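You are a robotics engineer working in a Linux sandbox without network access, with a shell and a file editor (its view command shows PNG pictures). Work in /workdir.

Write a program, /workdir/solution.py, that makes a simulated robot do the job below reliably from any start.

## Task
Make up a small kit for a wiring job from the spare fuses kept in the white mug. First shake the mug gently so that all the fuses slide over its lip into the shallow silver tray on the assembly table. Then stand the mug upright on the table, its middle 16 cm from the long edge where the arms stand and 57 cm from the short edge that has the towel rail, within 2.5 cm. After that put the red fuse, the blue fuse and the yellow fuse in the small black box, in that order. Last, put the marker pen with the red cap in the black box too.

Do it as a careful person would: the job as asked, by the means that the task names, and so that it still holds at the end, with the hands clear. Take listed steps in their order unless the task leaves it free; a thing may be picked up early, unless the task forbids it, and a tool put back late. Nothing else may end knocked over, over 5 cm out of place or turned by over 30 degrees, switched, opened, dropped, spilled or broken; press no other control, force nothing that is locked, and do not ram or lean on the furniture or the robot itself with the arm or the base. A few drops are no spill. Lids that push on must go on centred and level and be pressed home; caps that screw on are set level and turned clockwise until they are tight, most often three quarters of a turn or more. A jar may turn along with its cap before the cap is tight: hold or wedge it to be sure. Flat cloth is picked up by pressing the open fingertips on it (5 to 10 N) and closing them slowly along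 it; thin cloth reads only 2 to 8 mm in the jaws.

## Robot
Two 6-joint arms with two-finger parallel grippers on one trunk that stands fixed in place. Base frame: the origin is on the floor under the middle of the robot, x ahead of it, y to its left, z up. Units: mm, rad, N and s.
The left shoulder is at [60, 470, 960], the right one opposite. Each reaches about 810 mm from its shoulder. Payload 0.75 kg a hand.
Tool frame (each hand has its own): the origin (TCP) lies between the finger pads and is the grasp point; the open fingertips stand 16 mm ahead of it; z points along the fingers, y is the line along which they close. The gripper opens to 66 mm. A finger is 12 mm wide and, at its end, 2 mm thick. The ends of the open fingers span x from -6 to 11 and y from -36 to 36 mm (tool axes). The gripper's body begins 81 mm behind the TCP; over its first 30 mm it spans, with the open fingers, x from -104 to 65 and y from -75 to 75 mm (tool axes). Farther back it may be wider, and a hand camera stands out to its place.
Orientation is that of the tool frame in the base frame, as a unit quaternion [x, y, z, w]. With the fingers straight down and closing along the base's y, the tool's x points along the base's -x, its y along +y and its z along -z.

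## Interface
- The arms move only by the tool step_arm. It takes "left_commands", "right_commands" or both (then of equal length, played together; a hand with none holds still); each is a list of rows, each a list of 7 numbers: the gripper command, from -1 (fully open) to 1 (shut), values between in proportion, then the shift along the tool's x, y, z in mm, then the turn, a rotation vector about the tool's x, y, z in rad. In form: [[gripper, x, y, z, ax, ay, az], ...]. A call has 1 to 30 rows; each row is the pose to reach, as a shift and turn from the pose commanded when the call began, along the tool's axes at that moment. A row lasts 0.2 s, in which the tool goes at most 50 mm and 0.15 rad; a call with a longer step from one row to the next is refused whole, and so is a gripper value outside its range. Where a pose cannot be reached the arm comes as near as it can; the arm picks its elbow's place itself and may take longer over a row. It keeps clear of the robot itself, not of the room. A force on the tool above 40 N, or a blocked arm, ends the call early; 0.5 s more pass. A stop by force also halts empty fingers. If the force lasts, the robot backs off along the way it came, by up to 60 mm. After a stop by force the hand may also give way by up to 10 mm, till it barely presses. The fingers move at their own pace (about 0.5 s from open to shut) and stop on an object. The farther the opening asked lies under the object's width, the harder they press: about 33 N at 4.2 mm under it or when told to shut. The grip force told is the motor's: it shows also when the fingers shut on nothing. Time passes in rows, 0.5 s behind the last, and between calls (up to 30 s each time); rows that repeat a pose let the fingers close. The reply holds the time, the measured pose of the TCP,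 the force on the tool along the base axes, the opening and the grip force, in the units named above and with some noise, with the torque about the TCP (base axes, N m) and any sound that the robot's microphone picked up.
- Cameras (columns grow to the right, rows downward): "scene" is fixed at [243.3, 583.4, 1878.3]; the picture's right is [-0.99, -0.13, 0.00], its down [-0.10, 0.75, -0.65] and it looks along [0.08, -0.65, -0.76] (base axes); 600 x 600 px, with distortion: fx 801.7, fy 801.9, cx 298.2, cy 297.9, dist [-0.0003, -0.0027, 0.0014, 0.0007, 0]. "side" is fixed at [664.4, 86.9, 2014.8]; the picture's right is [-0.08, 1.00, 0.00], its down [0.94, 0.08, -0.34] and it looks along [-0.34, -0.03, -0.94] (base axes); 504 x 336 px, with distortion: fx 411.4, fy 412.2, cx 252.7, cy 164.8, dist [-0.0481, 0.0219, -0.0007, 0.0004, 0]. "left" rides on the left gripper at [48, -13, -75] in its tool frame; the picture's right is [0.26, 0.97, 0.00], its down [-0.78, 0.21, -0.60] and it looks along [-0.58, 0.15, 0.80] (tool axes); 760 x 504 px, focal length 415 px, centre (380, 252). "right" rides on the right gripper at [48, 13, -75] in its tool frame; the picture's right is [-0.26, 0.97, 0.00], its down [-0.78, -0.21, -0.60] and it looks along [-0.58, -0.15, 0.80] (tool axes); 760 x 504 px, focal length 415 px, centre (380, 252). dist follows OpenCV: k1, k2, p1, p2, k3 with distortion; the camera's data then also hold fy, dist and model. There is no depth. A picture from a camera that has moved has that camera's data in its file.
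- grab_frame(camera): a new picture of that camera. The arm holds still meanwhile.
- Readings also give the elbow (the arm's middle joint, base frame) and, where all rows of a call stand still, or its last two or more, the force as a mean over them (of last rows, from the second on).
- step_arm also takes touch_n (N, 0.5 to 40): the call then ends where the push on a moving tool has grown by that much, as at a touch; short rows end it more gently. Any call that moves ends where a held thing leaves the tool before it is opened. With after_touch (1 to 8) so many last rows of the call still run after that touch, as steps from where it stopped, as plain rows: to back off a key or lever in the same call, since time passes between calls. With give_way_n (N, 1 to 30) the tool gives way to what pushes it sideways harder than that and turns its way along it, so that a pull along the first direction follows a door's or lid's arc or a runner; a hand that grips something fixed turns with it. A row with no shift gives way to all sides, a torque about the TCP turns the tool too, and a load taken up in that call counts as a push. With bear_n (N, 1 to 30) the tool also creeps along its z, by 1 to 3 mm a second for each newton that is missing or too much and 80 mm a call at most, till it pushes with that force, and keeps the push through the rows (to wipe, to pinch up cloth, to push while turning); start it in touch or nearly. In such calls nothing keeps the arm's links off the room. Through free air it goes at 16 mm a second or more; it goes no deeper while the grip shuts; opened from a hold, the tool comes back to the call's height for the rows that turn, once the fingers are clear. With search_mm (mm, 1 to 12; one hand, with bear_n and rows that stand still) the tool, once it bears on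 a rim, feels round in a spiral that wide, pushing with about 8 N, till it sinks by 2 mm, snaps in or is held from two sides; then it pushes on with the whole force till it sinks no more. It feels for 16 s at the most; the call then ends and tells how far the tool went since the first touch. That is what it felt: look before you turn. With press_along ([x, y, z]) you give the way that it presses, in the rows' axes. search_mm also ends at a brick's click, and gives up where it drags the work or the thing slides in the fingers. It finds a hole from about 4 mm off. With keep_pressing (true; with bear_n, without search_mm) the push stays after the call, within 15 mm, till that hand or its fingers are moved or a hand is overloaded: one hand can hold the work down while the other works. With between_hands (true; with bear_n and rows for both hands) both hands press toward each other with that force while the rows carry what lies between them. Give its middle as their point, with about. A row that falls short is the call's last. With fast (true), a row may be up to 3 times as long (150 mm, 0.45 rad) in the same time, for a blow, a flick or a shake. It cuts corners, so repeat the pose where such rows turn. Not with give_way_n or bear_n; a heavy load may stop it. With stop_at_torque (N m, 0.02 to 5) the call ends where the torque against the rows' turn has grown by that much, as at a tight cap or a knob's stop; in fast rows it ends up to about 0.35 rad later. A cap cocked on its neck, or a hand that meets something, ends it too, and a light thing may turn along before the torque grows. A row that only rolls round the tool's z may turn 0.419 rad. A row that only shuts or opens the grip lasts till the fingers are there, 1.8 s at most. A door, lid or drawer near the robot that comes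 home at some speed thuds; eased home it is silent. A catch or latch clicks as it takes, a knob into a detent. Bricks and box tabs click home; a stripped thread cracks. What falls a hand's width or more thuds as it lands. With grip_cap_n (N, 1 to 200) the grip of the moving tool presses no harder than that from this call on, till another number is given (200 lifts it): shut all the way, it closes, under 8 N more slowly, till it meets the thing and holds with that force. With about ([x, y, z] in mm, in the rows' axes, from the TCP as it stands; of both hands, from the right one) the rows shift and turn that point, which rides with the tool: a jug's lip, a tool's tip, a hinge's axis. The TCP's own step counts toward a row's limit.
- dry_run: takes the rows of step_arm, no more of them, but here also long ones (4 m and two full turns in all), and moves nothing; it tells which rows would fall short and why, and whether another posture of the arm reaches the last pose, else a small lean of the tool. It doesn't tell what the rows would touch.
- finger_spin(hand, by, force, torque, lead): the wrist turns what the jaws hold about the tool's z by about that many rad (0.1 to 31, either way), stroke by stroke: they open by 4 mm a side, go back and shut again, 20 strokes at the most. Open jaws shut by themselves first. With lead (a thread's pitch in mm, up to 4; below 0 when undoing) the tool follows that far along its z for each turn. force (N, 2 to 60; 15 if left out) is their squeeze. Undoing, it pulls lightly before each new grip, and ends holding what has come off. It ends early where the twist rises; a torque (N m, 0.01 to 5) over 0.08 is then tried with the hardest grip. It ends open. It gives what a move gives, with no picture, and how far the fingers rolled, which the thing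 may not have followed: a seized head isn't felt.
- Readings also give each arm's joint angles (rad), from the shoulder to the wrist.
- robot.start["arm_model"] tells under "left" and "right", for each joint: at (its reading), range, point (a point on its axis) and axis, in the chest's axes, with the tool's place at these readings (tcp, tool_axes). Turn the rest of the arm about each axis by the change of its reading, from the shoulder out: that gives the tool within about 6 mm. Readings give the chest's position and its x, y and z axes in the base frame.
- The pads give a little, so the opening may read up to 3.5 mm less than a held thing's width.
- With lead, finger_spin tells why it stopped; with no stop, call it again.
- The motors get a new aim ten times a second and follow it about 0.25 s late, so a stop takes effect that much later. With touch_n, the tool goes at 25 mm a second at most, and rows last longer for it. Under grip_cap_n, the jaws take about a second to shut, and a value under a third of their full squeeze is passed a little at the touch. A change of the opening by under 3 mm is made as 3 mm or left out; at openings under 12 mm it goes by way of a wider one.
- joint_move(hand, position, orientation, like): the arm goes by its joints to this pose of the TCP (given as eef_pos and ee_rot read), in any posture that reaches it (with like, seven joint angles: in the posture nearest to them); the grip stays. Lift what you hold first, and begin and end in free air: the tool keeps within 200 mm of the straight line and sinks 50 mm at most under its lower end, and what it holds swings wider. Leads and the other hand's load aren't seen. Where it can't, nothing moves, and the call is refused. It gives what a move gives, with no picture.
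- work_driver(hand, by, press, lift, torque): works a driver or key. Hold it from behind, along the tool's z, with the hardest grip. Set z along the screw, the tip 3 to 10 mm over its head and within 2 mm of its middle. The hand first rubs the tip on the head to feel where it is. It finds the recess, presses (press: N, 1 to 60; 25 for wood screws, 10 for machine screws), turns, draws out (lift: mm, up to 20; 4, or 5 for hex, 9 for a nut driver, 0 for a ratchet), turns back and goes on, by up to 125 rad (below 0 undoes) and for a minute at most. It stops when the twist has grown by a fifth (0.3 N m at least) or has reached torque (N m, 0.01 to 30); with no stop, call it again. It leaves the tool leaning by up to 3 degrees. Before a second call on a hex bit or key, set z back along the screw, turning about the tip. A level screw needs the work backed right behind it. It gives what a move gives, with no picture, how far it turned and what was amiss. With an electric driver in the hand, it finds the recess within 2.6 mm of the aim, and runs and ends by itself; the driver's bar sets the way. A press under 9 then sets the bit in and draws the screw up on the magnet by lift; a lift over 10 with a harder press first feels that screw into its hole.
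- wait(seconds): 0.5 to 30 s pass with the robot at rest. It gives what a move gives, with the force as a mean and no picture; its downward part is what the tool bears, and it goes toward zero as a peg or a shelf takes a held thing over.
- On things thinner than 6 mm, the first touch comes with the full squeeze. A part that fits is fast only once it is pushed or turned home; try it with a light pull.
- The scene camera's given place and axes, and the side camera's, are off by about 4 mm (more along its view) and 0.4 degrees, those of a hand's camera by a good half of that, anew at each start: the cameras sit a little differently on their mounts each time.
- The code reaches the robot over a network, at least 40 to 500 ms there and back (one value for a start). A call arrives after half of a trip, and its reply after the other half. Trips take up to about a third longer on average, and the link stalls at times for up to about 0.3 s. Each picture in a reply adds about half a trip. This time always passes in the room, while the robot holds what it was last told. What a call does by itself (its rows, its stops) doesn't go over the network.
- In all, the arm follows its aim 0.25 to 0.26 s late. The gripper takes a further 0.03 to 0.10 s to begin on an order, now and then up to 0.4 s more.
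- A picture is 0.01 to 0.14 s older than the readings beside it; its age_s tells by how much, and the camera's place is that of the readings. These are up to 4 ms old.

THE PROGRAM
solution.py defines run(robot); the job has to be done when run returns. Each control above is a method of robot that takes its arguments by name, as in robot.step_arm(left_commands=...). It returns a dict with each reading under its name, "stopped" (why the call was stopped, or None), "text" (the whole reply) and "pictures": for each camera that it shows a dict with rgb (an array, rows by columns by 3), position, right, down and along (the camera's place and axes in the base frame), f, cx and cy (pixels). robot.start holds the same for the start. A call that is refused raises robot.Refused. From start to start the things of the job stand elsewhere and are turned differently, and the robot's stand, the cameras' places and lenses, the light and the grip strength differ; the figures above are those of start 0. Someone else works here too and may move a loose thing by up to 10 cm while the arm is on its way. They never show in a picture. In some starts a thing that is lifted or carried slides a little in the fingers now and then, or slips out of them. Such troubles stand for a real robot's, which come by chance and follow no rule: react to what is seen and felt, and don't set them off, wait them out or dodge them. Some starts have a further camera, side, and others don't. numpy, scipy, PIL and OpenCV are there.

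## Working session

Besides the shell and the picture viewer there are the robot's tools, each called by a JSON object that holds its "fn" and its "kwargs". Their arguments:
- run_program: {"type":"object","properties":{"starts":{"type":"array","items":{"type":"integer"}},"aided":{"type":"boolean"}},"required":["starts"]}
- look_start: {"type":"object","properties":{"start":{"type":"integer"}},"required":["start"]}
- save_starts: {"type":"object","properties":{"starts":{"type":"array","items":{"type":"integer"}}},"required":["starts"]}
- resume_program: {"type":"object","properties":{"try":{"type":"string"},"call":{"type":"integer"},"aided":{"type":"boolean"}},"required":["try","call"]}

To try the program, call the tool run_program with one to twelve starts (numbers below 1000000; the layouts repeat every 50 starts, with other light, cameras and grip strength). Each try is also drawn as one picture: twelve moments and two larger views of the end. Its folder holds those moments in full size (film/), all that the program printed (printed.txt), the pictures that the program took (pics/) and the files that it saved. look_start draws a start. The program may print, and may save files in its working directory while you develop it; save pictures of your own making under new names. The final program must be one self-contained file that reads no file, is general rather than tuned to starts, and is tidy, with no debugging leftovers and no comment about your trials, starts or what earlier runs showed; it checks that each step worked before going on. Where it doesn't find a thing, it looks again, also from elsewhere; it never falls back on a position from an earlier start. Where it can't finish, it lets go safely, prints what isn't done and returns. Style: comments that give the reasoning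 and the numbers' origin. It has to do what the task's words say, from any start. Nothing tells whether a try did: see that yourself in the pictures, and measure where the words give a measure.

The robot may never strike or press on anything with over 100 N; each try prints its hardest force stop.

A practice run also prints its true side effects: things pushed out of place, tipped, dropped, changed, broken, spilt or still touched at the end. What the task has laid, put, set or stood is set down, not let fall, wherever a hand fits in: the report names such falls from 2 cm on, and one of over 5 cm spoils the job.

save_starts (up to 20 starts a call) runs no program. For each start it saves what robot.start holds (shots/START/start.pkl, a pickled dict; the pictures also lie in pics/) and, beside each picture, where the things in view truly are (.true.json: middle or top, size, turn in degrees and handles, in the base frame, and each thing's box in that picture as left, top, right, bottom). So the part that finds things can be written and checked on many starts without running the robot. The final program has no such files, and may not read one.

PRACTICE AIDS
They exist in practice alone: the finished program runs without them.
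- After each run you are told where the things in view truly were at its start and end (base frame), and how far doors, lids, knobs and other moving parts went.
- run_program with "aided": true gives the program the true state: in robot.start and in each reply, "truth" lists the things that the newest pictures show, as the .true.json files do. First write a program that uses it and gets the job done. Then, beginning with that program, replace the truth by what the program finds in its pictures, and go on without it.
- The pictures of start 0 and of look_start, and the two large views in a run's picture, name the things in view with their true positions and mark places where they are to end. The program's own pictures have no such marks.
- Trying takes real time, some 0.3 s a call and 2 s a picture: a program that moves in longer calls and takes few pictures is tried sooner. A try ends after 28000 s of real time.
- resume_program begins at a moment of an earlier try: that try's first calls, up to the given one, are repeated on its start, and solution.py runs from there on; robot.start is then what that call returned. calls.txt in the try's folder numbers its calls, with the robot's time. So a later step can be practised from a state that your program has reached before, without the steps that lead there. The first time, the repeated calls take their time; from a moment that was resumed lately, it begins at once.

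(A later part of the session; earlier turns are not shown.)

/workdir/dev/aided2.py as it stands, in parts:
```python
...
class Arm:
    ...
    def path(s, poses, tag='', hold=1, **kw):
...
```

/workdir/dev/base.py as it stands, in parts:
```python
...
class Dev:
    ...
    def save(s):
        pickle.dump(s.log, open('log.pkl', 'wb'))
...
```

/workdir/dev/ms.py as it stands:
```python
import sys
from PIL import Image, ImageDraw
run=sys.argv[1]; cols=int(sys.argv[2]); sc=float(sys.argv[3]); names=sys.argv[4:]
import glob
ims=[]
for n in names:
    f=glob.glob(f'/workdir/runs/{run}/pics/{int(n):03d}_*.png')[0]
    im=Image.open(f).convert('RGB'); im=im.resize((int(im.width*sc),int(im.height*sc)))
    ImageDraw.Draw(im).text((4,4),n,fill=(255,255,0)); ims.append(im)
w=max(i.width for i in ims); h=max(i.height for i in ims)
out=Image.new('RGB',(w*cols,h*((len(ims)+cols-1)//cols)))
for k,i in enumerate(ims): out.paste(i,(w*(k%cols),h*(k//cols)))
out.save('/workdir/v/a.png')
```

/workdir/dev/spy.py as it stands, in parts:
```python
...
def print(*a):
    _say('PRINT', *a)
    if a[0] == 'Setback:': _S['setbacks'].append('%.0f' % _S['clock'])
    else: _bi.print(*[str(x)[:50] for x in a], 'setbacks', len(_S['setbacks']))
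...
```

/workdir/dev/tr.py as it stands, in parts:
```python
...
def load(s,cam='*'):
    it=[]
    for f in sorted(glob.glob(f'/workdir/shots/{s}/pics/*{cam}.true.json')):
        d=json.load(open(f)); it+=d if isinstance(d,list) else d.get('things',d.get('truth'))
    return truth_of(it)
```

{"fn": "run_program", "kwargs": {"starts": [2082,2083,2084,2085,2086,2087,2088,2089,2090,2091,2092,2093]}}

```text
start 2082: the program ran to its end; ended at 491 s after 243 calls; force stops 0; side effects: none; picture: runs/063_start2082/film.png
truly, at the start (base frame, mm): mug middle [412.0, 130.0, 967.0], turned -180.0 degrees; parts tray middle [418.0, -109.0, 935.0], turned 3.0 degrees; assembly table top [682.0, -223.0, 920.0], turned -90.0 degrees; fuse middle [432.0, 118.0, 931.0], turned -90.0 degrees; parts tray middle [406.0, -266.0, 947.0], turned -25.0 degrees; fuse middle [432.0, 143.0, 936.0], turned -90.0 degrees; fuse middle [432.0, 145.0, 943.0], turned -98.0 degrees; marker pen middle [308.0, 64.0, 929.0], turned -72.0 degrees; sponge middle [585.0, -400.0, 936.0]; spanner middle [575.0, 20.0, 923.0], turned -86.0 degrees; fuel injector middle [575.0, -170.0, 995.0], turned -90.0 degrees; radiator cap middle [570.0, 435.0, 935.0], turned -10.0 degrees
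truly, at the end (base frame, mm): mug middle [417.0, 125.0, 967.0], turned -167.0 degrees; parts tray middle [415.0, -109.0, 935.0], turned 3.0 degrees; assembly table top [682.0, -223.0, 920.0], turned -90.0 degrees; fuse middle [411.0, -265.0, 928.0], turned -17.0 degrees; parts tray middle [409.0, -269.0, 947.0], turned -26.0 degrees; fuse middle [378.0, -274.0, 938.0], turned -112.0 degrees; fuse middle [435.0, -300.0, 928.0], turned -137.0 degrees; marker pen middle [404.0, -268.0, 940.0], turned -65.0 degrees; radiator cap middle [570.0, 435.0, 935.0], turned -10.0 degrees; sponge middle [585.0, -400.0, 936.0]; cap tester pump handle middle [656.0, 520.0, 1063.0], turned to -0.0 degrees (shut 0.0, open 35.0); cap tester bleed button middle [634.0, 564.0, 941.0], slid to -0.0 (shut 0.0, open 6.0); fuel injector middle [575.0, -170.0, 995.0], turned -90.0 degrees
truly, parts that move: cap tester pump handle turns from 0 (shut) to 35 (open) degrees: -0 at the start, -0 to -0 on the way, -0 at the end; cap tester bleed button slides from 0 (shut) to 6 (open) mm: -0 at the start, -0 to -0 on the way, -0 at the end; ring filer crank turns from 0 (shut) to 360 (open) degrees: 0 at the start, 0 to 0 on the way, 0 at the end
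All done.

start 2083: the program ran to its end; ended at 508 s after 250 calls; force stops 0; side effects: none; picture: runs/063_start2083/film.png
truly, at the start (base frame, mm): mug middle [412.0, 130.0, 967.0], turned 180.0 degrees; parts tray middle [442.0, -69.0, 935.0], turned 174.0 degrees; assembly table top [682.0, -223.0, 920.0], turned -90.0 degrees; fuse middle [432.0, 118.0, 931.0], turned -90.0 degrees; parts tray middle [362.0, -343.0, 947.0], turned 111.0 degrees; fuse middle [432.0, 142.0, 936.0], turned -90.0 degrees; fuse middle [432.0, 145.0, 943.0], turned -98.0 degrees; marker pen middle [303.0, -155.0, 929.0], turned 72.0 degrees; radiator cap middle [570.0, 435.0, 935.0], turned -10.0 degrees; cap tester pump handle middle [656.0, 520.0, 1063.0], turned to -0.0 degrees (shut 0.0, open 35.0); fuel injector middle [575.0, -170.0, 995.0], turned -90.0 degrees; cap tester bleed button middle [634.0, 564.0, 941.0], slid to -0.0 (shut 0.0, open 6.0); spanner middle [575.0, 20.0, 923.0], turned -86.0 degrees
truly, at the end (base frame, mm): mug middle [419.0, 120.0, 967.0], turned -168.0 degrees; parts tray middle [443.0, -69.0, 935.0], turned 173.0 degrees; assembly table top [682.0, -223.0, 920.0], turned -90.0 degrees; fuse middle [373.0, -339.0, 928.0], turned -53.0 degrees; parts tray middle [364.0, -345.0, 947.0], turned 111.0 degrees; fuse middle [411.0, -363.0, 940.0], turned 159.0 degrees; fuse middle [334.0, -352.0, 928.0], turned -68.0 degrees; marker pen middle [366.0, -342.0, 941.0], turned 70.0 degrees; radiator cap middle [570.0, 435.0, 935.0], turned -10.0 degrees; sponge middle [585.0, -400.0, 936.0]; cap tester pump handle middle [656.0, 520.0, 1063.0], turned to -0.0 degrees (shut 0.0, open 35.0); cap tester bleed button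 middle [634.0, 564.0, 941.0], slid to -0.0 (shut 0.0, open 6.0); fuel injector middle [575.0, -170.0, 995.0], turned -90.0 degrees
truly, parts that move: cap tester pump handle turns from 0 (shut) to 35 (open) degrees: -0 at the start, -0 to -0 on the way, -0 at the end; cap tester bleed button slides from 0 (shut) to 6 (open) mm: -0 at the start, -0 to -0 on the way, -0 at the end; ring filer crank turns from 0 (shut) to 360 (open) degrees: 0 at the start, 0 to 0 on the way, 0 at the end
All done.

start 2084: the program ran to its end; ended at 1068 s after 465 calls; force stops 0; side effects: none; picture: runs/063_start2084/film.png
truly, at the start (base frame, mm): mug middle [562.0, 180.0, 967.0], turned -180.0 degrees; parts tray middle [567.0, 22.0, 935.0], turned -76.0 degrees; assembly table top [832.0, -173.0, 920.0], turned -90.0 degrees; fuse middle [582.0, 168.0, 931.0], turned -90.0 degrees; parts tray middle [581.0, -200.0, 947.0], turned -83.0 degrees; fuse middle [582.0, 193.0, 936.0], turned -90.0 degrees; fuse middle [582.0, 195.0, 943.0], turned -98.0 degrees; marker pen middle [450.0, -45.0, 929.0], turned 75.0 degrees
truly, at the end (base frame, mm): mug middle [566.0, 172.0, 967.0], turned -170.0 degrees; parts tray middle [567.0, 25.0, 935.0], turned -77.0 degrees; assembly table top [832.0, -173.0, 920.0], turned -90.0 degrees; fuse middle [597.0, -192.0, 928.0], turned 94.0 degrees; parts tray middle [591.0, -191.0, 947.0], turned -86.0 degrees; fuse middle [610.0, -151.0, 928.0], turned -44.0 degrees; fuse middle [623.0, -207.0, 933.0], turned -101.0 degrees; marker pen middle [593.0, -184.0, 941.0], turned 48.0 degrees
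truly, parts that move: cap tester pump handle turns from 0 (shut) to 35 (open) degrees: -0 at the start, -0 to -0 on the way, -0 at the end; cap tester bleed button slides from 0 (shut) to 6 (open) mm: -0 at the start, -0 to -0 on the way, -0 at the end; ring filer crank turns from 0 (shut) to 360 (open) degrees: 0 at the start, 0 to 0 on the way, 0 at the end
Setback: the fingers didn't close on the red fuse alone
Setback: the fingers didn't close on the red fuse alone
Setback: the fingers didn't close on the red fuse alone
Setback: a finger landed beside the blue fuse on something else
All done.

start 2085: the program ran to its end; ended at 797 s after 381 calls; force stops 0; side effects: none; picture: runs/063_start2085/film.png
truly, at the start (base frame, mm): mug middle [412.0, 230.0, 967.0], turned -180.0 degrees; parts tray middle [438.0, -18.0, 935.0], turned -6.0 degrees; assembly table top [682.0, -123.0, 920.0], turned -90.0 degrees; fuse middle [432.0, 218.0, 931.0], turned -90.0 degrees; parts tray middle [412.0, -239.0, 947.0], turned 165.0 degrees; fuse middle [432.0, 245.0, 943.0], turned -98.0 degrees; marker pen middle [302.0, -1.0, 929.0], turned 107.0 degrees; sponge middle [585.0, -300.0, 936.0]; spanner middle [575.0, 120.0, 923.0], turned -86.0 degrees
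truly, at the end (base frame, mm): mug middle [420.0, 226.0, 967.0], turned -176.0 degrees; parts tray middle [429.0, -22.0, 935.0], turned -7.0 degrees; assembly table top [682.0, -123.0, 920.0], turned -90.0 degrees; fuse middle [417.0, -226.0, 928.0], turned 1.0 degrees; parts tray middle [412.0, -235.0, 947.0], turned 165.0 degrees; fuse middle [430.0, -262.0, 928.0], turned -149.0 degrees; fuse middle [377.0, -232.0, 928.0], turned 165.0 degrees; marker pen middle [411.0, -229.0, 940.0], turned 125.0 degrees; radiator cap middle [570.0, 535.0, 935.0], turned -10.0 degrees; sponge middle [585.0, -300.0, 936.0]; cap tester pump handle middle [656.0, 620.0, 1063.0], turned to -0.0 degrees (shut 0.0, open 35.0); cap tester bleed button middle [634.0, 664.0, 941.0], slid to -0.0 (shut 0.0, open 6.0)
truly, parts that move: cap tester pump handle turns from 0 (shut) to 35 (open) degrees: -0 at the start, -0 to -0 on the way, -0 at the end; cap tester bleed button slides from 0 (shut) to 6 (open) mm: -0 at the start, -0 to -0 on the way, -0 at the end; ring filer crank turns from 0 (shut) to 360 (open) degrees: 0 at the start, 0 to 0 on the way, 0 at the end
Setback: the yellow fuse isn't where it was
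All done.

start 2086: the program ran to its end; ended at 504 s after 240 calls; force stops 0; side effects: none; picture: runs/063_start2086/film.png
truly, at the start (base frame, mm): mug middle [362.0, 180.0, 967.0], turned -180.0 degrees; parts tray middle [395.0, 5.0, 935.0], turned 102.0 degrees; assembly table top [632.0, -173.0, 920.0], turned -90.0 degrees; fuse middle [382.0, 168.0, 931.0], turned -90.0 degrees; parts tray middle [403.0, -304.0, 947.0], turned -15.0 degrees; fuse middle [382.0, 193.0, 936.0], turned -90.0 degrees; fuse middle [382.0, 195.0, 943.0], turned -98.0 degrees; marker pen middle [253.0, -123.0, 929.0], turned 121.0 degrees; sponge middle [535.0, -350.0, 936.0]; spanner middle [525.0, 70.0, 923.0], turned -86.0 degrees; fitted oil filter middle [650.0, 40.0, 1028.0], turned -90.0 degrees; test port plug middle [650.0, 125.0, 973.0], turned -90.0 degrees; fuel injector middle [525.0, -120.0, 995.0], turned -90.0 degrees; piston middle [620.0, -230.0, 972.0], turned -70.0 degrees; radiator cap middle [520.0, 485.0, 935.0], turned -10.0 degrees
truly, at the end (base frame, mm): mug middle [366.0, 180.0, 967.0], turned -173.0 degrees; parts tray middle [392.0, 4.0, 935.0], turned 102.0 degrees; assembly table top [632.0, -173.0, 920.0], turned -90.0 degrees; fuse middle [395.0, -307.0, 928.0], turned -13.0 degrees; parts tray middle [400.0, -300.0, 947.0], turned -15.0 degrees; fuse middle [417.0, -278.0, 928.0], turned 74.0 degrees; fuse middle [432.0, -325.0, 928.0], turned -132.0 degrees; marker pen middle [400.0, -296.0, 941.0], turned 125.0 degrees; radiator cap middle [520.0, 485.0, 935.0], turned -10.0 degrees; cap tester pump handle middle [606.0, 570.0, 1063.0], turned to -0.0 degrees (shut 0.0, open 35.0); sponge middle [535.0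, -350.0, 936.0]; cap tester bleed button middle [584.0, 614.0, 941.0], slid to -0.0 (shut 0.0, open 6.0); radiator cap middle [670.0, 485.0, 935.0], turned 10.0 degrees; piston middle [620.0, -230.0, 972.0], turned -70.0 degrees
truly, parts that move: cap tester pump handle turns from 0 (shut) to 35 (open) degrees: -0 at the start, -0 to -0 on the way, -0 at the end; cap tester bleed button slides from 0 (shut) to 6 (open) mm: -0 at the start, -0 to -0 on the way, -0 at the end; ring filer crank turns from 0 (shut) to 360 (open) degrees: 0 at the start, 0 to 0 on the way, 0 at the end
All done.

start 2087: the program ran to its end; ended at 532 s after 248 calls; force stops 0; side effects: none; picture: runs/063_start2087/film.png
truly, at the start (base frame, mm): mug middle [412.0, 130.0, 967.0], turned -180.0 degrees; parts tray middle [447.0, -54.0, 935.0], turned 10.0 degrees; assembly table top [682.0, -223.0, 920.0], turned -90.0 degrees; fuse middle [432.0, 118.0, 931.0], turned -90.0 degrees; parts tray middle [429.0, -313.0, 947.0], turned 78.0 degrees; fuse middle [432.0, 143.0, 936.0], turned -90.0 degrees; fuse middle [432.0, 145.0, 943.0], turned -98.0 degrees; marker pen middle [313.0, -148.0, 929.0], turned -110.0 degrees; sponge middle [585.0, -400.0, 936.0]; spanner middle [575.0, 20.0, 923.0], turned -86.0 degrees; fuel injector middle [575.0, -170.0, 995.0], turned -90.0 degrees
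truly, at the end (base frame, mm): mug middle [421.0, 126.0, 967.0], turned -170.0 degrees; parts tray middle [448.0, -52.0, 935.0], turned 10.0 degrees; assembly table top [682.0, -223.0, 920.0], turned -90.0 degrees; fuse middle [434.0, -325.0, 928.0], turned 65.0 degrees; parts tray middle [428.0, -319.0, 947.0], turned 77.0 degrees; fuse middle [443.0, -295.0, 928.0], turned -22.0 degrees; fuse middle [451.0, -358.0, 928.0], turned -53.0 degrees; marker pen middle [424.0, -322.0, 940.0], turned -59.0 degrees; radiator cap middle [570.0, 435.0, 935.0], turned -10.0 degrees; sponge middle [585.0, -400.0, 936.0]; cap tester pump handle middle [656.0, 520.0, 1063.0], turned to -0.0 degrees (shut 0.0, open 35.0); cap tester bleed button middle [634.0, 564.0, 941.0], slid to -0.0 (shut 0.0, open 6.0); fuel injector middle [575.0, -170.0, 995.0], turned -90.0 degrees
truly, parts that move: cap tester pump handle turns from 0 (shut) to 35 (open) degrees: -0 at the start, -0 to -0 on the way, -0 at the end; cap tester bleed button slides from 0 (shut) to 6 (open) mm: -0 at the start, -0 to -0 on the way, -0 at the end; ring filer crank turns from 0 (shut) to 360 (open) degrees: 0 at the start, 0 to 0 on the way, 0 at the end
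All done.

start 2088: the program ran to its end; ended at 625 s after 286 calls; force stops 0; side effects: none; picture: runs/063_start2088/film.png
truly, at the start (base frame, mm): mug middle [462.0, 180.0, 967.0], turned -180.0 degrees; parts tray middle [535.0, 3.0, 935.0], turned -89.0 degrees; assembly table top [732.0, -173.0, 920.0], turned -90.0 degrees; fuse middle [482.0, 168.0, 931.0], turned -90.0 degrees; parts tray middle [421.0, -217.0, 947.0], turned -17.0 degrees; fuse middle [482.0, 193.0, 936.0], turned -90.0 degrees; fuse middle [482.0, 195.0, 943.0], turned -98.0 degrees; marker pen middle [357.0, 12.0, 929.0], turned 82.0 degrees; sponge middle [635.0, -350.0, 936.0]; spanner middle [625.0, 70.0, 923.0], turned -86.0 degrees
truly, at the end (base frame, mm): mug middle [467.0, 170.0, 967.0], turned -178.0 degrees; parts tray middle [519.0, 3.0, 935.0], turned -89.0 degrees; assembly table top [732.0, -173.0, 920.0], turned -90.0 degrees; fuse middle [426.0, -219.0, 928.0], turned 69.0 degrees; parts tray middle [421.0, -214.0, 947.0], turned -17.0 degrees; fuse middle [381.0, -208.0, 938.0], turned -31.0 degrees; fuse middle [454.0, -232.0, 932.0], turned -111.0 degrees; marker pen middle [424.0, -214.0, 941.0], turned 29.0 degrees; radiator cap middle [620.0, 485.0, 935.0], turned -10.0 degrees; sponge middle [635.0, -350.0, 936.0]; cap tester pump handle middle [706.0, 570.0, 1063.0], turned to -0.0 degrees (shut 0.0, open 35.0)
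truly, parts that move: cap tester pump handle turns from 0 (shut) to 35 (open) degrees: -0 at the start, -0 to -0 on the way, -0 at the end; cap tester bleed button slides from 0 (shut) to 6 (open) mm: -0 at the start, -0 to -0 on the way, -0 at the end; ring filer crank turns from 0 (shut) to 360 (open) degrees: 0 at the start, 0 to 0 on the way, 0 at the end
All done.

start 2089: the program ran to its end; ended at 468 s after 246 calls; force stops 0; side effects: none; picture: runs/063_start2089/film.png
truly, at the start (base frame, mm): mug middle [412.0, 80.0, 967.0], turned -180.0 degrees; parts tray middle [430.0, -90.0, 935.0], turned -90.0 degrees; assembly table top [682.0, -272.0, 920.0], turned -90.0 degrees; fuse middle [432.0, 68.0, 931.0], turned -90.0 degrees; parts tray middle [386.0, -358.0, 947.0], turned 134.0 degrees; fuse middle [432.0, 95.0, 943.0], turned -98.0 degrees; marker pen middle [335.0, -83.0, 929.0], turned 79.0 degrees; radiator cap middle [570.0, 385.0, 935.0], turned -10.0 degrees; sponge middle [585.0, -450.0, 936.0]; cap tester pump handle middle [656.0, 470.0, 1063.0], turned to -0.0 degrees (shut 0.0, open 35.0); cap tester bleed button middle [634.0, 514.0, 941.0], slid to -0.0 (shut 0.0, open 6.0); fuel injector middle [575.0, -220.0, 995.0], turned -90.0 degrees; piston middle [670.0, -330.0, 972.0], turned -70.0 degrees
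truly, at the end (base frame, mm): mug middle [415.0, 88.0, 967.0], turned 159.0 degrees; parts tray middle [435.0, -90.0, 935.0], turned -91.0 degrees; assembly table top [682.0, -272.0, 920.0], turned -90.0 degrees; fuse middle [397.0, -344.0, 928.0], turned 157.0 degrees; parts tray middle [386.0, -354.0, 947.0], turned 134.0 degrees; fuse middle [414.0, -375.0, 928.0], turned 145.0 degrees; fuse middle [364.0, -363.0, 928.0], turned -140.0 degrees; marker pen middle [388.0, -353.0, 941.0], turned 95.0 degrees; radiator cap middle [570.0, 385.0, 935.0], turned -10.0 degrees; sponge middle [585.0, -450.0, 936.0]; cap tester pump handle middle [656.0, 470.0, 1063.0], turned to -0.0 degrees (shut 0.0, open 35.0); cap tester bleed button middle [634.0, 514.0, 941.0], slid to -0.0 (shut 0.0, open 6.0); fuel injector middle [575.0, -220.0, 995.0], turned -90.0 degrees; piston middle [670.0, -330.0, 972.0], turned -70.0 degrees
truly, parts that move: cap tester pump handle turns from 0 (shut) to 35 (open) degrees: -0 at the start, -0 to -0 on the way, -0 at the end; cap tester bleed button slides from 0 (shut) to 6 (open) mm: -0 at the start, -0 to -0 on the way, -0 at the end; ring filer crank turns from 0 (shut) to 360 (open) degrees: 0 at the start, 0 to 0 on the way, 0 at the end
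All done.

start 2090: the program ran to its end; ended at 708 s after 323 calls; force stops 0; side effects: none; picture: runs/063_start2090/film.png
truly, at the start (base frame, mm): mug middle [412.0, 230.0, 967.0], turned -180.0 degrees; parts tray middle [474.0, 60.0, 935.0], turned 87.0 degrees; assembly table top [682.0, -123.0, 920.0], turned -90.0 degrees; fuse middle [432.0, 218.0, 931.0], turned -90.0 degrees; parts tray middle [414.0, -179.0, 947.0], turned -111.0 degrees; fuse middle [432.0, 245.0, 943.0], turned -98.0 degrees; marker pen middle [306.0, 77.0, 929.0], turned -123.0 degrees; sponge middle [585.0, -300.0, 936.0]; spanner middle [575.0, 120.0, 923.0], turned -86.0 degrees
truly, at the end (base frame, mm): mug middle [415.0, 226.0, 967.0], turned -170.0 degrees; parts tray middle [470.0, 59.0, 935.0], turned 87.0 degrees; assembly table top [682.0, -123.0, 920.0], turned -90.0 degrees; fuse middle [411.0, -180.0, 928.0], turned -34.0 degrees; parts tray middle [415.0, -179.0, 947.0], turned -111.0 degrees; fuse middle [437.0, -204.0, 928.0], turned -35.0 degrees; marker pen middle [413.0, -178.0, 941.0], turned -68.0 degrees; radiator cap middle [570.0, 535.0, 935.0], turned -10.0 degrees; sponge middle [585.0, -300.0, 936.0]; cap tester pump handle middle [656.0, 620.0, 1063.0], turned to -0.0 degrees (shut 0.0, open 35.0)
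truly, parts that move: cap tester pump handle turns from 0 (shut) to 35 (open) degrees: -0 at the start, -0 to -0 on the way, -0 at the end; cap tester bleed button slides from 0 (shut) to 6 (open) mm: -0 at the start, -0 to -0 on the way, -0 at the end; ring filer crank turns from 0 (shut) to 360 (open) degrees: 0 at the start, 0 to 0 on the way, 0 at the end
All done.

start 2091: the program ran to its end; ended at 630 s after 288 calls; force stops 0; side effects: none; picture: runs/063_start2091/film.png
truly, at the start (base frame, mm): mug middle [462.0, 130.0, 967.0], turned -180.0 degrees; parts tray middle [501.0, -32.0, 935.0], turned -93.0 degrees; assembly table top [732.0, -223.0, 920.0], turned -90.0 degrees; fuse middle [482.0, 118.0, 931.0], turned -90.0 degrees; parts tray middle [466.0, -321.0, 947.0], turned 165.0 degrees; fuse middle [482.0, 143.0, 936.0], turned -90.0 degrees; fuse middle [482.0, 145.0, 943.0], turned -98.0 degrees; marker pen middle [356.0, -81.0, 929.0], turned -126.0 degrees; radiator cap middle [620.0, 435.0, 935.0], turned -10.0 degrees; sponge middle [635.0, -400.0, 936.0]
truly, at the end (base frame, mm): mug middle [462.0, 124.0, 967.0], turned -172.0 degrees; parts tray middle [507.0, -29.0, 935.0], turned -92.0 degrees; assembly table top [732.0, -223.0, 920.0], turned -90.0 degrees; fuse middle [455.0, -319.0, 928.0], turned -16.0 degrees; parts tray middle [462.0, -320.0, 947.0], turned 165.0 degrees; fuse middle [449.0, -352.0, 932.0], turned -8.0 degrees; fuse middle [491.0, -319.0, 928.0], turned 83.0 degrees; marker pen middle [462.0, -314.0, 940.0], turned 125.0 degrees; radiator cap middle [620.0, 435.0, 935.0], turned -10.0 degrees; sponge middle [635.0, -400.0, 936.0]
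truly, parts that move: cap tester bleed button slides from 0 (shut) to 6 (open) mm: -0 at the start, -0 to -0 on the way, -0 at the end; cap tester pump handle turns from 0 (shut) to 35 (open) degrees: -0 at the start, -0 to -0 on the way, -0 at the end; ring filer crank turns from 0 (shut) to 360 (open) degrees: 0 at the start, 0 to 0 on the way, 0 at the end
Setback: the mug has been moved
All done.

start 2092: the program ran to its end; ended at 521 s after 257 calls; force stops 0; side effects: none; picture: runs/063_start2092/film.png
truly, at the start (base frame, mm): mug middle [462.0, 80.0, 967.0], turned -180.0 degrees; parts tray middle [489.0, -76.0, 935.0], turned -166.0 degrees; assembly table top [732.0, -272.0, 920.0], turned -90.0 degrees; fuse middle [482.0, 68.0, 931.0], turned -90.0 degrees; parts tray middle [458.0, -358.0, 947.0], turned -127.0 degrees; fuse middle [482.0, 95.0, 943.0], turned -98.0 degrees; marker pen middle [346.0, -151.0, 929.0], turned -70.0 degrees; radiator cap middle [620.0, 385.0, 935.0], turned -10.0 degrees; sponge middle [635.0, -450.0, 936.0]; cap tester pump handle middle [706.0, 470.0, 1063.0], turned to -0.0 degrees (shut 0.0, open 35.0); cap tester bleed button middle [684.0, 514.0, 941.0], slid to -0.0 (shut 0.0, open 6.0); fuel injector middle [625.0, -220.0, 995.0], turned -90.0 degrees
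truly, at the end (base frame, mm): mug middle [461.0, 85.0, 967.0], turned 163.0 degrees; parts tray middle [492.0, -70.0, 935.0], turned -165.0 degrees; assembly table top [732.0, -272.0, 920.0], turned -90.0 degrees; fuse middle [462.0, -356.0, 928.0], turned -83.0 degrees; parts tray middle [455.0, -357.0, 947.0], turned -126.0 degrees; fuse middle [473.0, -322.0, 928.0], turned -110.0 degrees; fuse middle [459.0, -398.0, 928.0], turned 97.0 degrees; marker pen middle [455.0, -360.0, 941.0], turned 15.0 degrees; sponge middle [635.0, -450.0, 936.0]; radiator cap middle [620.0, 385.0, 935.0], turned -10.0 degrees; cap tester pump handle middle [706.0, 470.0, 1063.0], turned to -0.0 degrees (shut 0.0, open 35.0); cap tester bleed button middle [684.0, 514.0, 941.0], slid to -0.0 (shut 0.0, open 6.0); fuel injector middle [625.0, -220.0, 995.0], turned -90.0 degrees
truly, parts that move: cap tester pump handle turns from 0 (shut) to 35 (open) degrees: -0 at the start, -0 to -0 on the way, -0 at the end; cap tester bleed button slides from 0 (shut) to 6 (open) mm: -0 at the start, -0 to -0 on the way, -0 at the end; ring filer crank turns from 0 (shut) to 360 (open) degrees: 0 at the start, 0 to 0 on the way, 0 at the end
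Setback: the pen isn't where it was
All done.

start 2093: the program ran to its end; ended at 586 s after 262 calls; force stops 0; side effects: none; picture: runs/063_start2093/film.png
truly, at the start (base frame, mm): mug middle [462.0, 130.0, 967.0], turned -180.0 degrees; parts tray middle [512.0, -64.0, 935.0], turned 90.0 degrees; assembly table top [732.0, -223.0, 920.0], turned -90.0 degrees; fuse middle [482.0, 118.0, 931.0], turned -90.0 degrees; parts tray middle [455.0, -349.0, 947.0], turned -169.0 degrees; fuse middle [482.0, 143.0, 936.0], turned -90.0 degrees; fuse middle [482.0, 145.0, 943.0], turned -98.0 degrees; marker pen middle [362.0, -55.0, 929.0], turned -75.0 degrees; radiator cap middle [620.0, 435.0, 935.0], turned -10.0 degrees; sponge middle [635.0, -400.0, 936.0]; cap tester pump handle middle [706.0, 520.0, 1063.0], turned to -0.0 degrees (shut 0.0, open 35.0)
truly, at the end (base frame, mm): mug middle [468.0, 120.0, 967.0], turned -172.0 degrees; parts tray middle [512.0, -64.0, 935.0], turned 90.0 degrees; assembly table top [732.0, -223.0, 920.0], turned -90.0 degrees; fuse middle [453.0, -348.0, 928.0], turned -88.0 degrees; parts tray middle [456.0, -349.0, 947.0], turned -169.0 degrees; fuse middle [488.0, -367.0, 928.0], turned -120.0 degrees; fuse middle [447.0, -311.0, 928.0], turned 108.0 degrees; marker pen middle [459.0, -348.0, 941.0], turned -128.0 degrees; radiator cap middle [620.0, 435.0, 935.0], turned -10.0 degrees; sponge middle [635.0, -400.0, 936.0]
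truly, parts that move: cap tester pump handle turns from 0 (shut) to 35 (open) degrees: -0 at the start, -0 to -0 on the way, -0 at the end; cap tester bleed button slides from 0 (shut) to 6 (open) mm: -0 at the start, -0 to -0 on the way, -0 at the end; ring filer crank turns from 0 (shut) to 360 (open) degrees: 0 at the start, 0 to 0 on the way, 0 at the end
Setback: the pen isn't where it was
All done.
```

```bash
cd /workdir; python dev/order.py 063 >/dev/null; python - <<'E'
import numpy as np
R={2082:(417,125,-167,682,-223),2083:(419,120,-168,682,-223),2084:(566,172,-170,832,-173),2085:(420,226,-176,682,-123),2086:(366,180,-173,632,-173),2087:(421,126,-170,682,-223),2088:(467,170,-178,732,-173),2089:(415,88,159,682,-272),2090:(415,226,-170,682,-123),2091:(462,124,-172,732,-223),2092:(461,85,163,732,-272),2093:(468,120,-172,732,-223)}
for k,(x,y,a,tx,ty) in R.items():
    g=np.array([tx-412+160, ty+923-570]); m=np.array([x,y]); ax=m-19*np.array([np.cos(np.radians(a)),np.sin(np.radians(a))])
    print(k,'axis off %.0f'%np.linalg.norm(ax-g),'middle incl. handle off %.0f'%np.linalg.norm(m-g))
E
for s in 2085 2090; do ls runs/063_start$s/pics | grep png | sed 's/.png//' | tr '\n' ' '; echo; done
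```

```text
2082 axis off 6 middle incl. handle off 14
2083 axis off 10 middle incl. handle off 15
2084 axis off 7 middle incl. handle off 16
2085 axis off 9 middle incl. handle off 11
2086 axis off 5 middle incl. handle off 14
2087 axis off 10 middle incl. handle off 10
2088 axis off 11 middle incl. handle off 16
2089 axis off 3 middle incl. handle off 17
2090 axis off 4 middle incl. handle off 16
2091 axis off 3 middle incl. handle off 19
2092 axis off 2 middle incl. handle off 19
2093 axis off 10 middle incl. handle off 16
000_left 000_right 000_scene 000_side 002_scene 003_side 004_scene 007_left 009_left 012_scene 013_scene 015_left 020_left 023_left 033_left 037_scene 039_scene 041_scene 043_scene 045_scene 051_left 073_right 076_scene 078_right 081_right 086_right 088_right 110_right 113_right 118_right 120_right 132_right 136_right 138_right 139_right 161_right 162_right 165_right 169_right 172_right 184_right 187_right 189_right 190_right 210_right 211_right 214_right 218_right 220_right 228_right 230_right 233_right 237_right 239_right 256_right 258_right 261_right 265_right 267_right 281_right 283_right 287_right 290_right 310_right 312_right 316_right 318_right 334_right 336_right 355_right 357_right 359_right 364_right 366_right 379_right 381_right 397_right 399_right 401_scene 403_right 407_right 409_right 422_scene 423_scene 
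000_left 000_right 000_scene 000_side 002_scene 003_side 004_scene 007_left 009_left 012_scene 013_scene 015_left 020_left 023_left 034_left 039_scene 041_scene 043_scene 045_scene 047_scene 053_left 073_right 076_scene 079_left 084_left 086_left 097_left 099_left 119_scene 121_right 124_right 127_right 131_right 133_right 149_right 152_right 157_right 159_right 172_right 176_right 178_right 179_right 198_right 200_right 202_right 207_right 209_right 223_right 226_right 228_right 229_right 250_right 251_right 253_right 258_right 260_right 273_right 275_right 296_right 297_right 299_right 304_right 306_right 316_right 318_right 336_right 339_right 341_scene 343_right 347_right 349_right 362_scene 363_scene 
```

View /workdir/v/a.png

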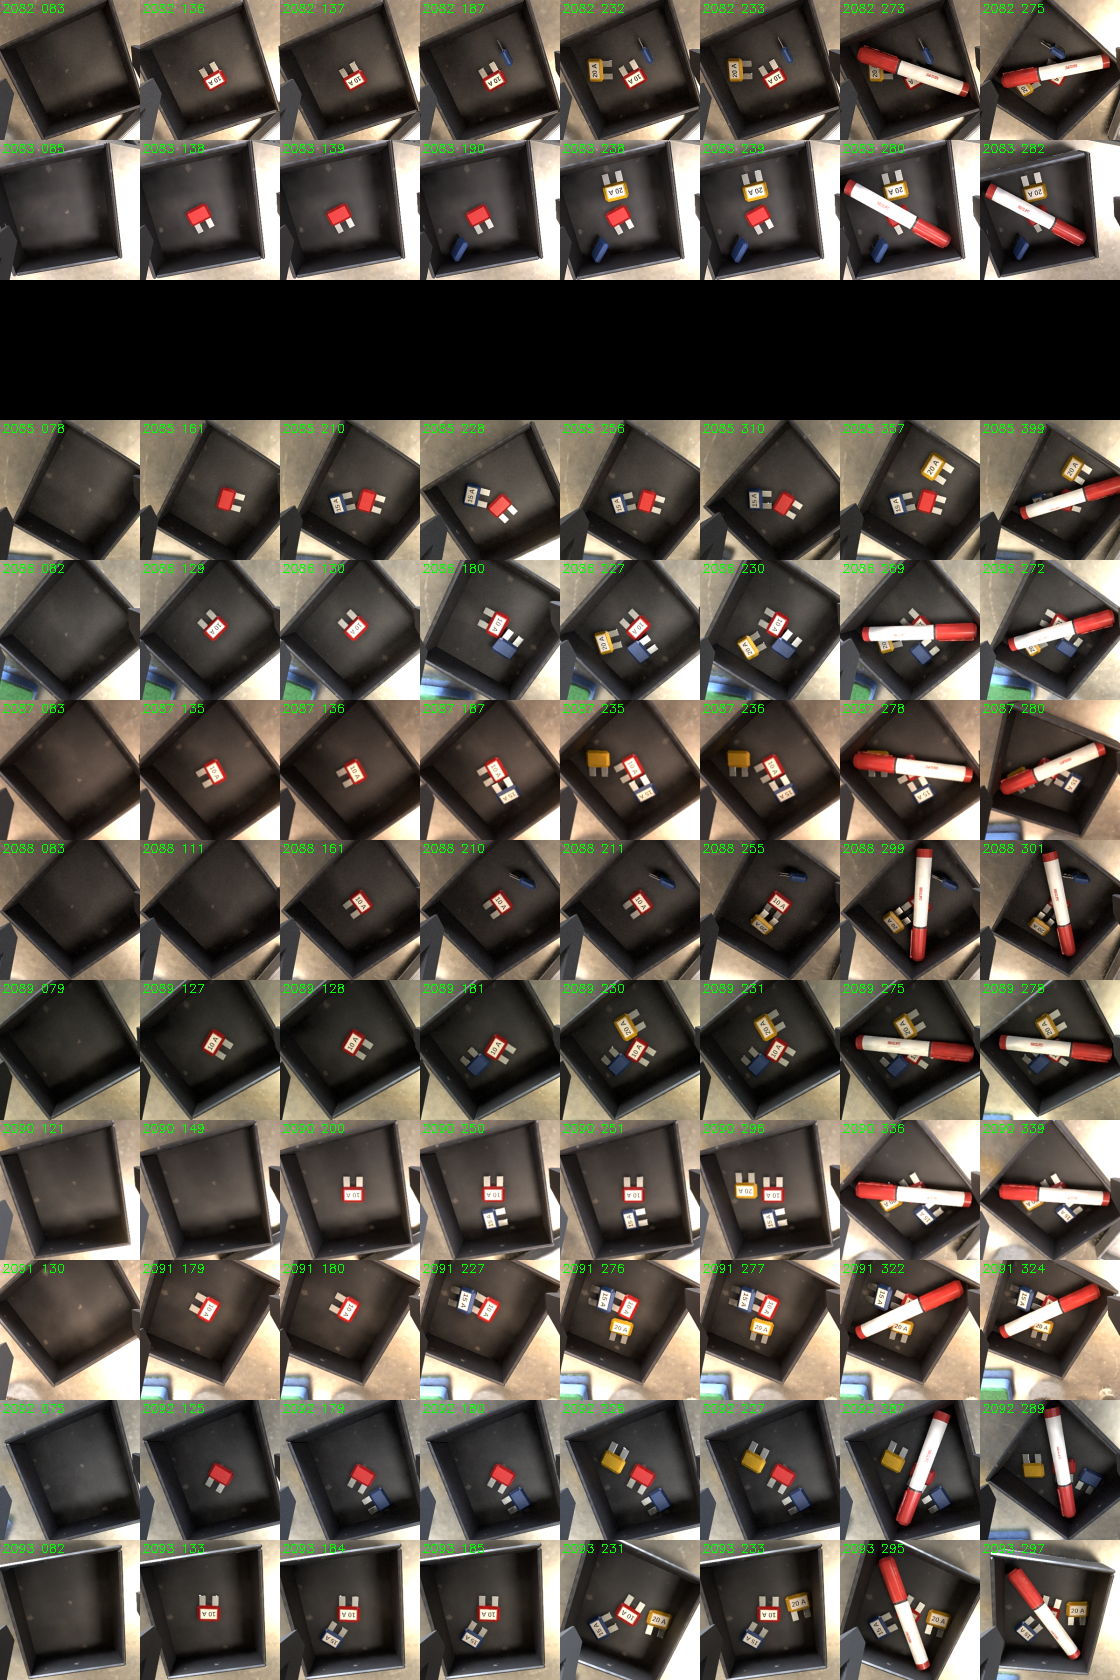

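```bash
cd /workdir; for s in 2084 2091 2092 2093; do echo "== $s"; ls runs/063_start$s/pics | grep png | sed 's/.png//; s/_right/r/; s/_left/l/; s/_scene/S/' | tr '\n' ' '; echo; done; python - <<'E'
import glob,json,os,cv2,numpy as np
r='/workdir/runs/063_start2084'; box=np.array([586,-195,930.]); cells=[]
for p in sorted(glob.glob(r+'/pics/*_right.png')):
    d=json.load(open(p[:-4]+'.json')); c=box-np.array(d['position']); q=np.array([d['right'],d['down'],d['along']])@c
    if q[2]<1 or not 215<np.linalg.norm(c)<300: continue
    u=q[:2]/q[2]
    if abs(u[0])>0.2 or abs(u[1]+0.2)>0.25: continue
    x,y=(u*d['f']+[d['cx'],d['cy']]).astype(int)
    im=cv2.copyMakeBorder(cv2.imread(p),200,200,200,200,0)[y+50:y+350,x+50:x+350]
    im=cv2.resize(cv2.convertScaleAbs(im,alpha=1.3),(200,200),interpolation=cv2.INTER_AREA); cv2.putText(im,os.path.basename(p)[:3],(2,14),0,0.5,(0,255,0),1); cells.append(im)
while len(cells)%6: cells.append(np.zeros((200,200,3),np.uint8))
cv2.imwrite('/workdir/v/b.png',np.vstack([np.hstack(cells[i:i+6]) for i in range(0,len(cells),6)]))
E
python dev/ms.py 063_start2085 5 0.4 214 218 220 233 239 261 267 283 290 312
```

```text
== 2084
000l 000r 000S 000_side 002S 003_side 004S 007l 009l 012S 013S 015l 020l 023l 033l 037S 039S 041S 043S 046S 052l 076r 079S 081r 084r 087r 091r 094r 109r 111r 114r 120l 122l 144r 146r 149r 155l 157l 173r 175r 178r 184l 186l 204r 207r 209r 214r 216r 234r 236r 239r 243r 245r 267r 269r 271r 276r 278r 290r 293r 295r 296r 316r 319r 321r 326r 328r 343r 345r 350r 352r 364r 367r 370r 371r 394r 396r 398r 402r 404r 417r 419r 440r 441r 443r 447r 449r 462r 464r 483r 485r 488S 490r 494r 496r 512S 513S 
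== 2091
000l 000r 000S 000_side 001S 002_side 003S 006l 008l 011S 012S 014l 019l 022l 033l 038S 040S 042S 044S 047S 053l 070r 073S 077l 079l 084S 086l 091l 093l 104l 106l 128S 130r 132r 137r 139r 151r 155r 157r 158r 179r 180r 183r 188r 190r 199r 202r 204r 205r 227r 228r 231r 235r 237r 254r 256r 276r 277r 280r 284r 286r 300r 302r 322r 324r 326S 327S 
== 2092
000l 000r 000S 000_side 001S 002_side 003S 006l 008l 011S 012S 014r 019r 022r 033r 037S 039S 041S 043S 045S 051r 070r 073S 075r 078r 083r 085r 095r 098r 101r 102r 125r 126r 129r 134r 136r 151r 154r 156r 157r 179r 180r 183r 188r 190r 203r 205r 226r 227r 230r 234r 236r 244r 246r 248r 253r 255r 268r 270r 287r 289r 291S 292S 
== 2093
000l 000r 000S 000_side 001S 002_side 003S 006l 008l 011S 012S 014l 019l 022l 033l 038S 040S 042S 044S 047S 053l 077r 080S 082r 085r 090r 092r 105r 109r 111r 112r 133r 134r 136r 141r 143r 155r 159r 161r 162r 184r 185r 188r 193r 195r 209r 211r 231r 233r 236r 240r 242r 250r 252r 254r 258r 261r 275r 278r 295r 297r 299S 300S 
```

View /workdir/v/b.png

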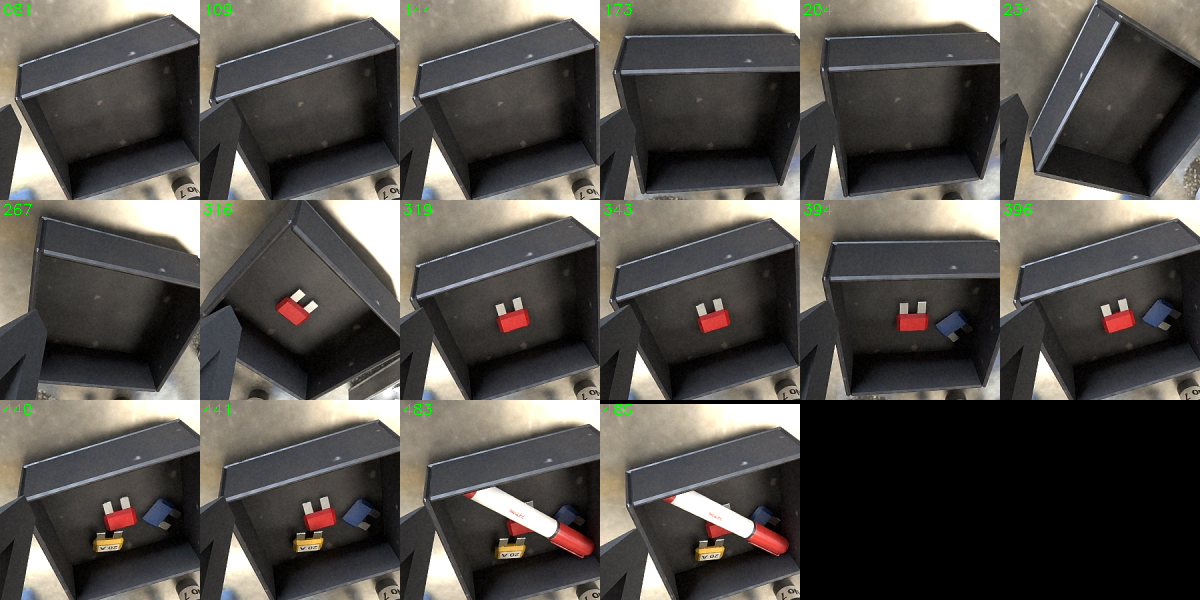

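View /workdir/v/a.png

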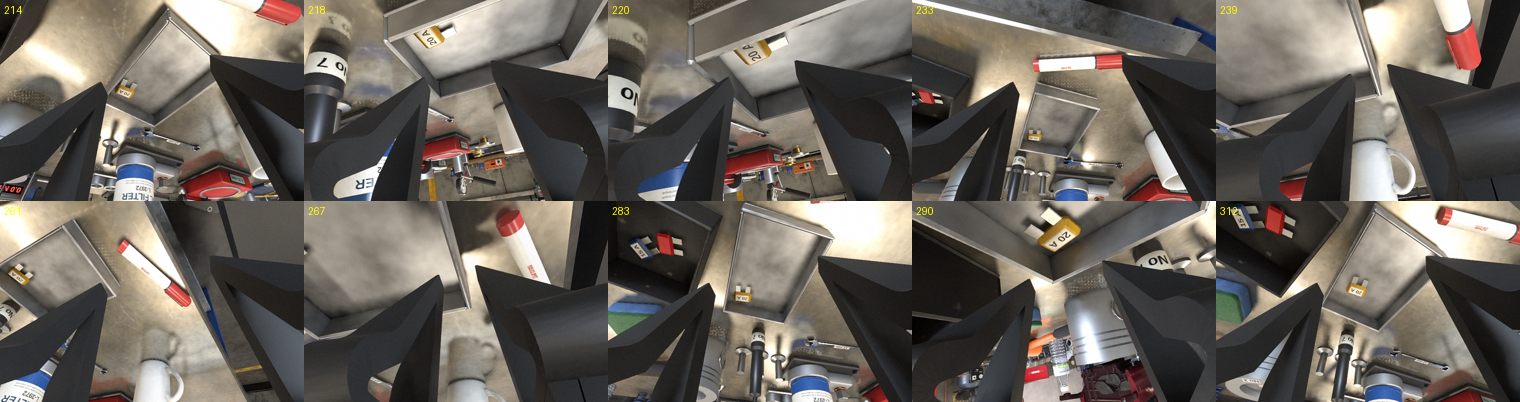

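```bash
cd /workdir; python dev/ms.py 063_start2091 6 0.4 3 11 73 77 84 128; cp v/a.png v/1.png; python dev/ms.py 063_start2092 6 0.4 230 234 236 244 246 248; cp v/a.png v/2.png; python dev/ms.py 063_start2093 6 0.4 236 240 242 250 252 254; cp v/a.png v/3.png; python - <<'E'
from PIL import Image
ims=[Image.open(f'/workdir/v/{i}.png') for i in (1,2,3)]
o=Image.new('RGB',(max(i.width for i in ims),sum(i.height for i in ims))); y=0
for i in ims: o.paste(i,(0,y)); y+=i.height
o.save('/workdir/v/a.png')
E
md5sum solution.py final_v3.py runs/063_start2093/solution.py
```

```text
8ad69f00185703f4997a7cb455843093  solution.py
8ad69f00185703f4997a7cb455843093  final_v3.py
8ad69f00185703f4997a7cb455843093  runs/063_start2093/solution.py
```

View /workdir/v/a.png

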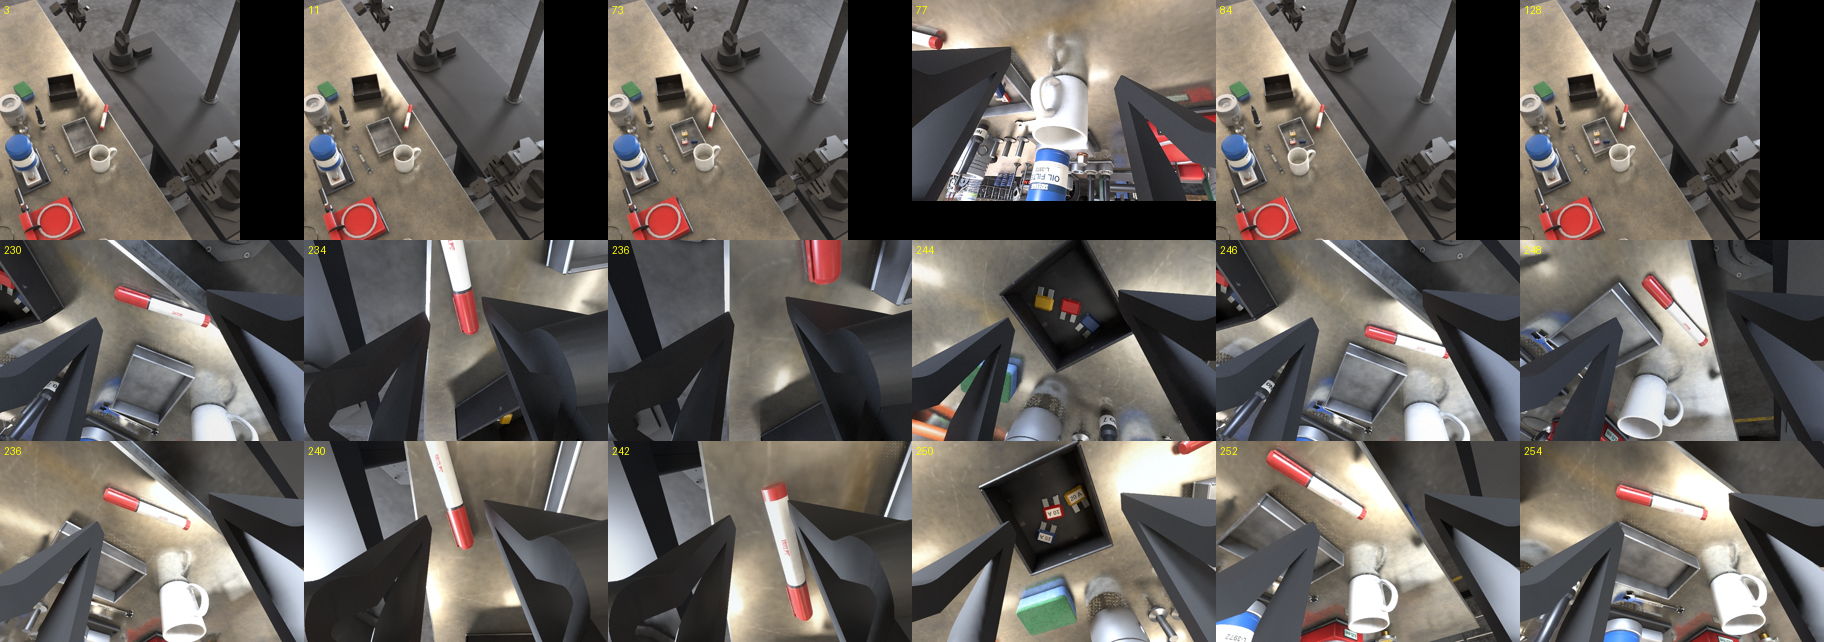

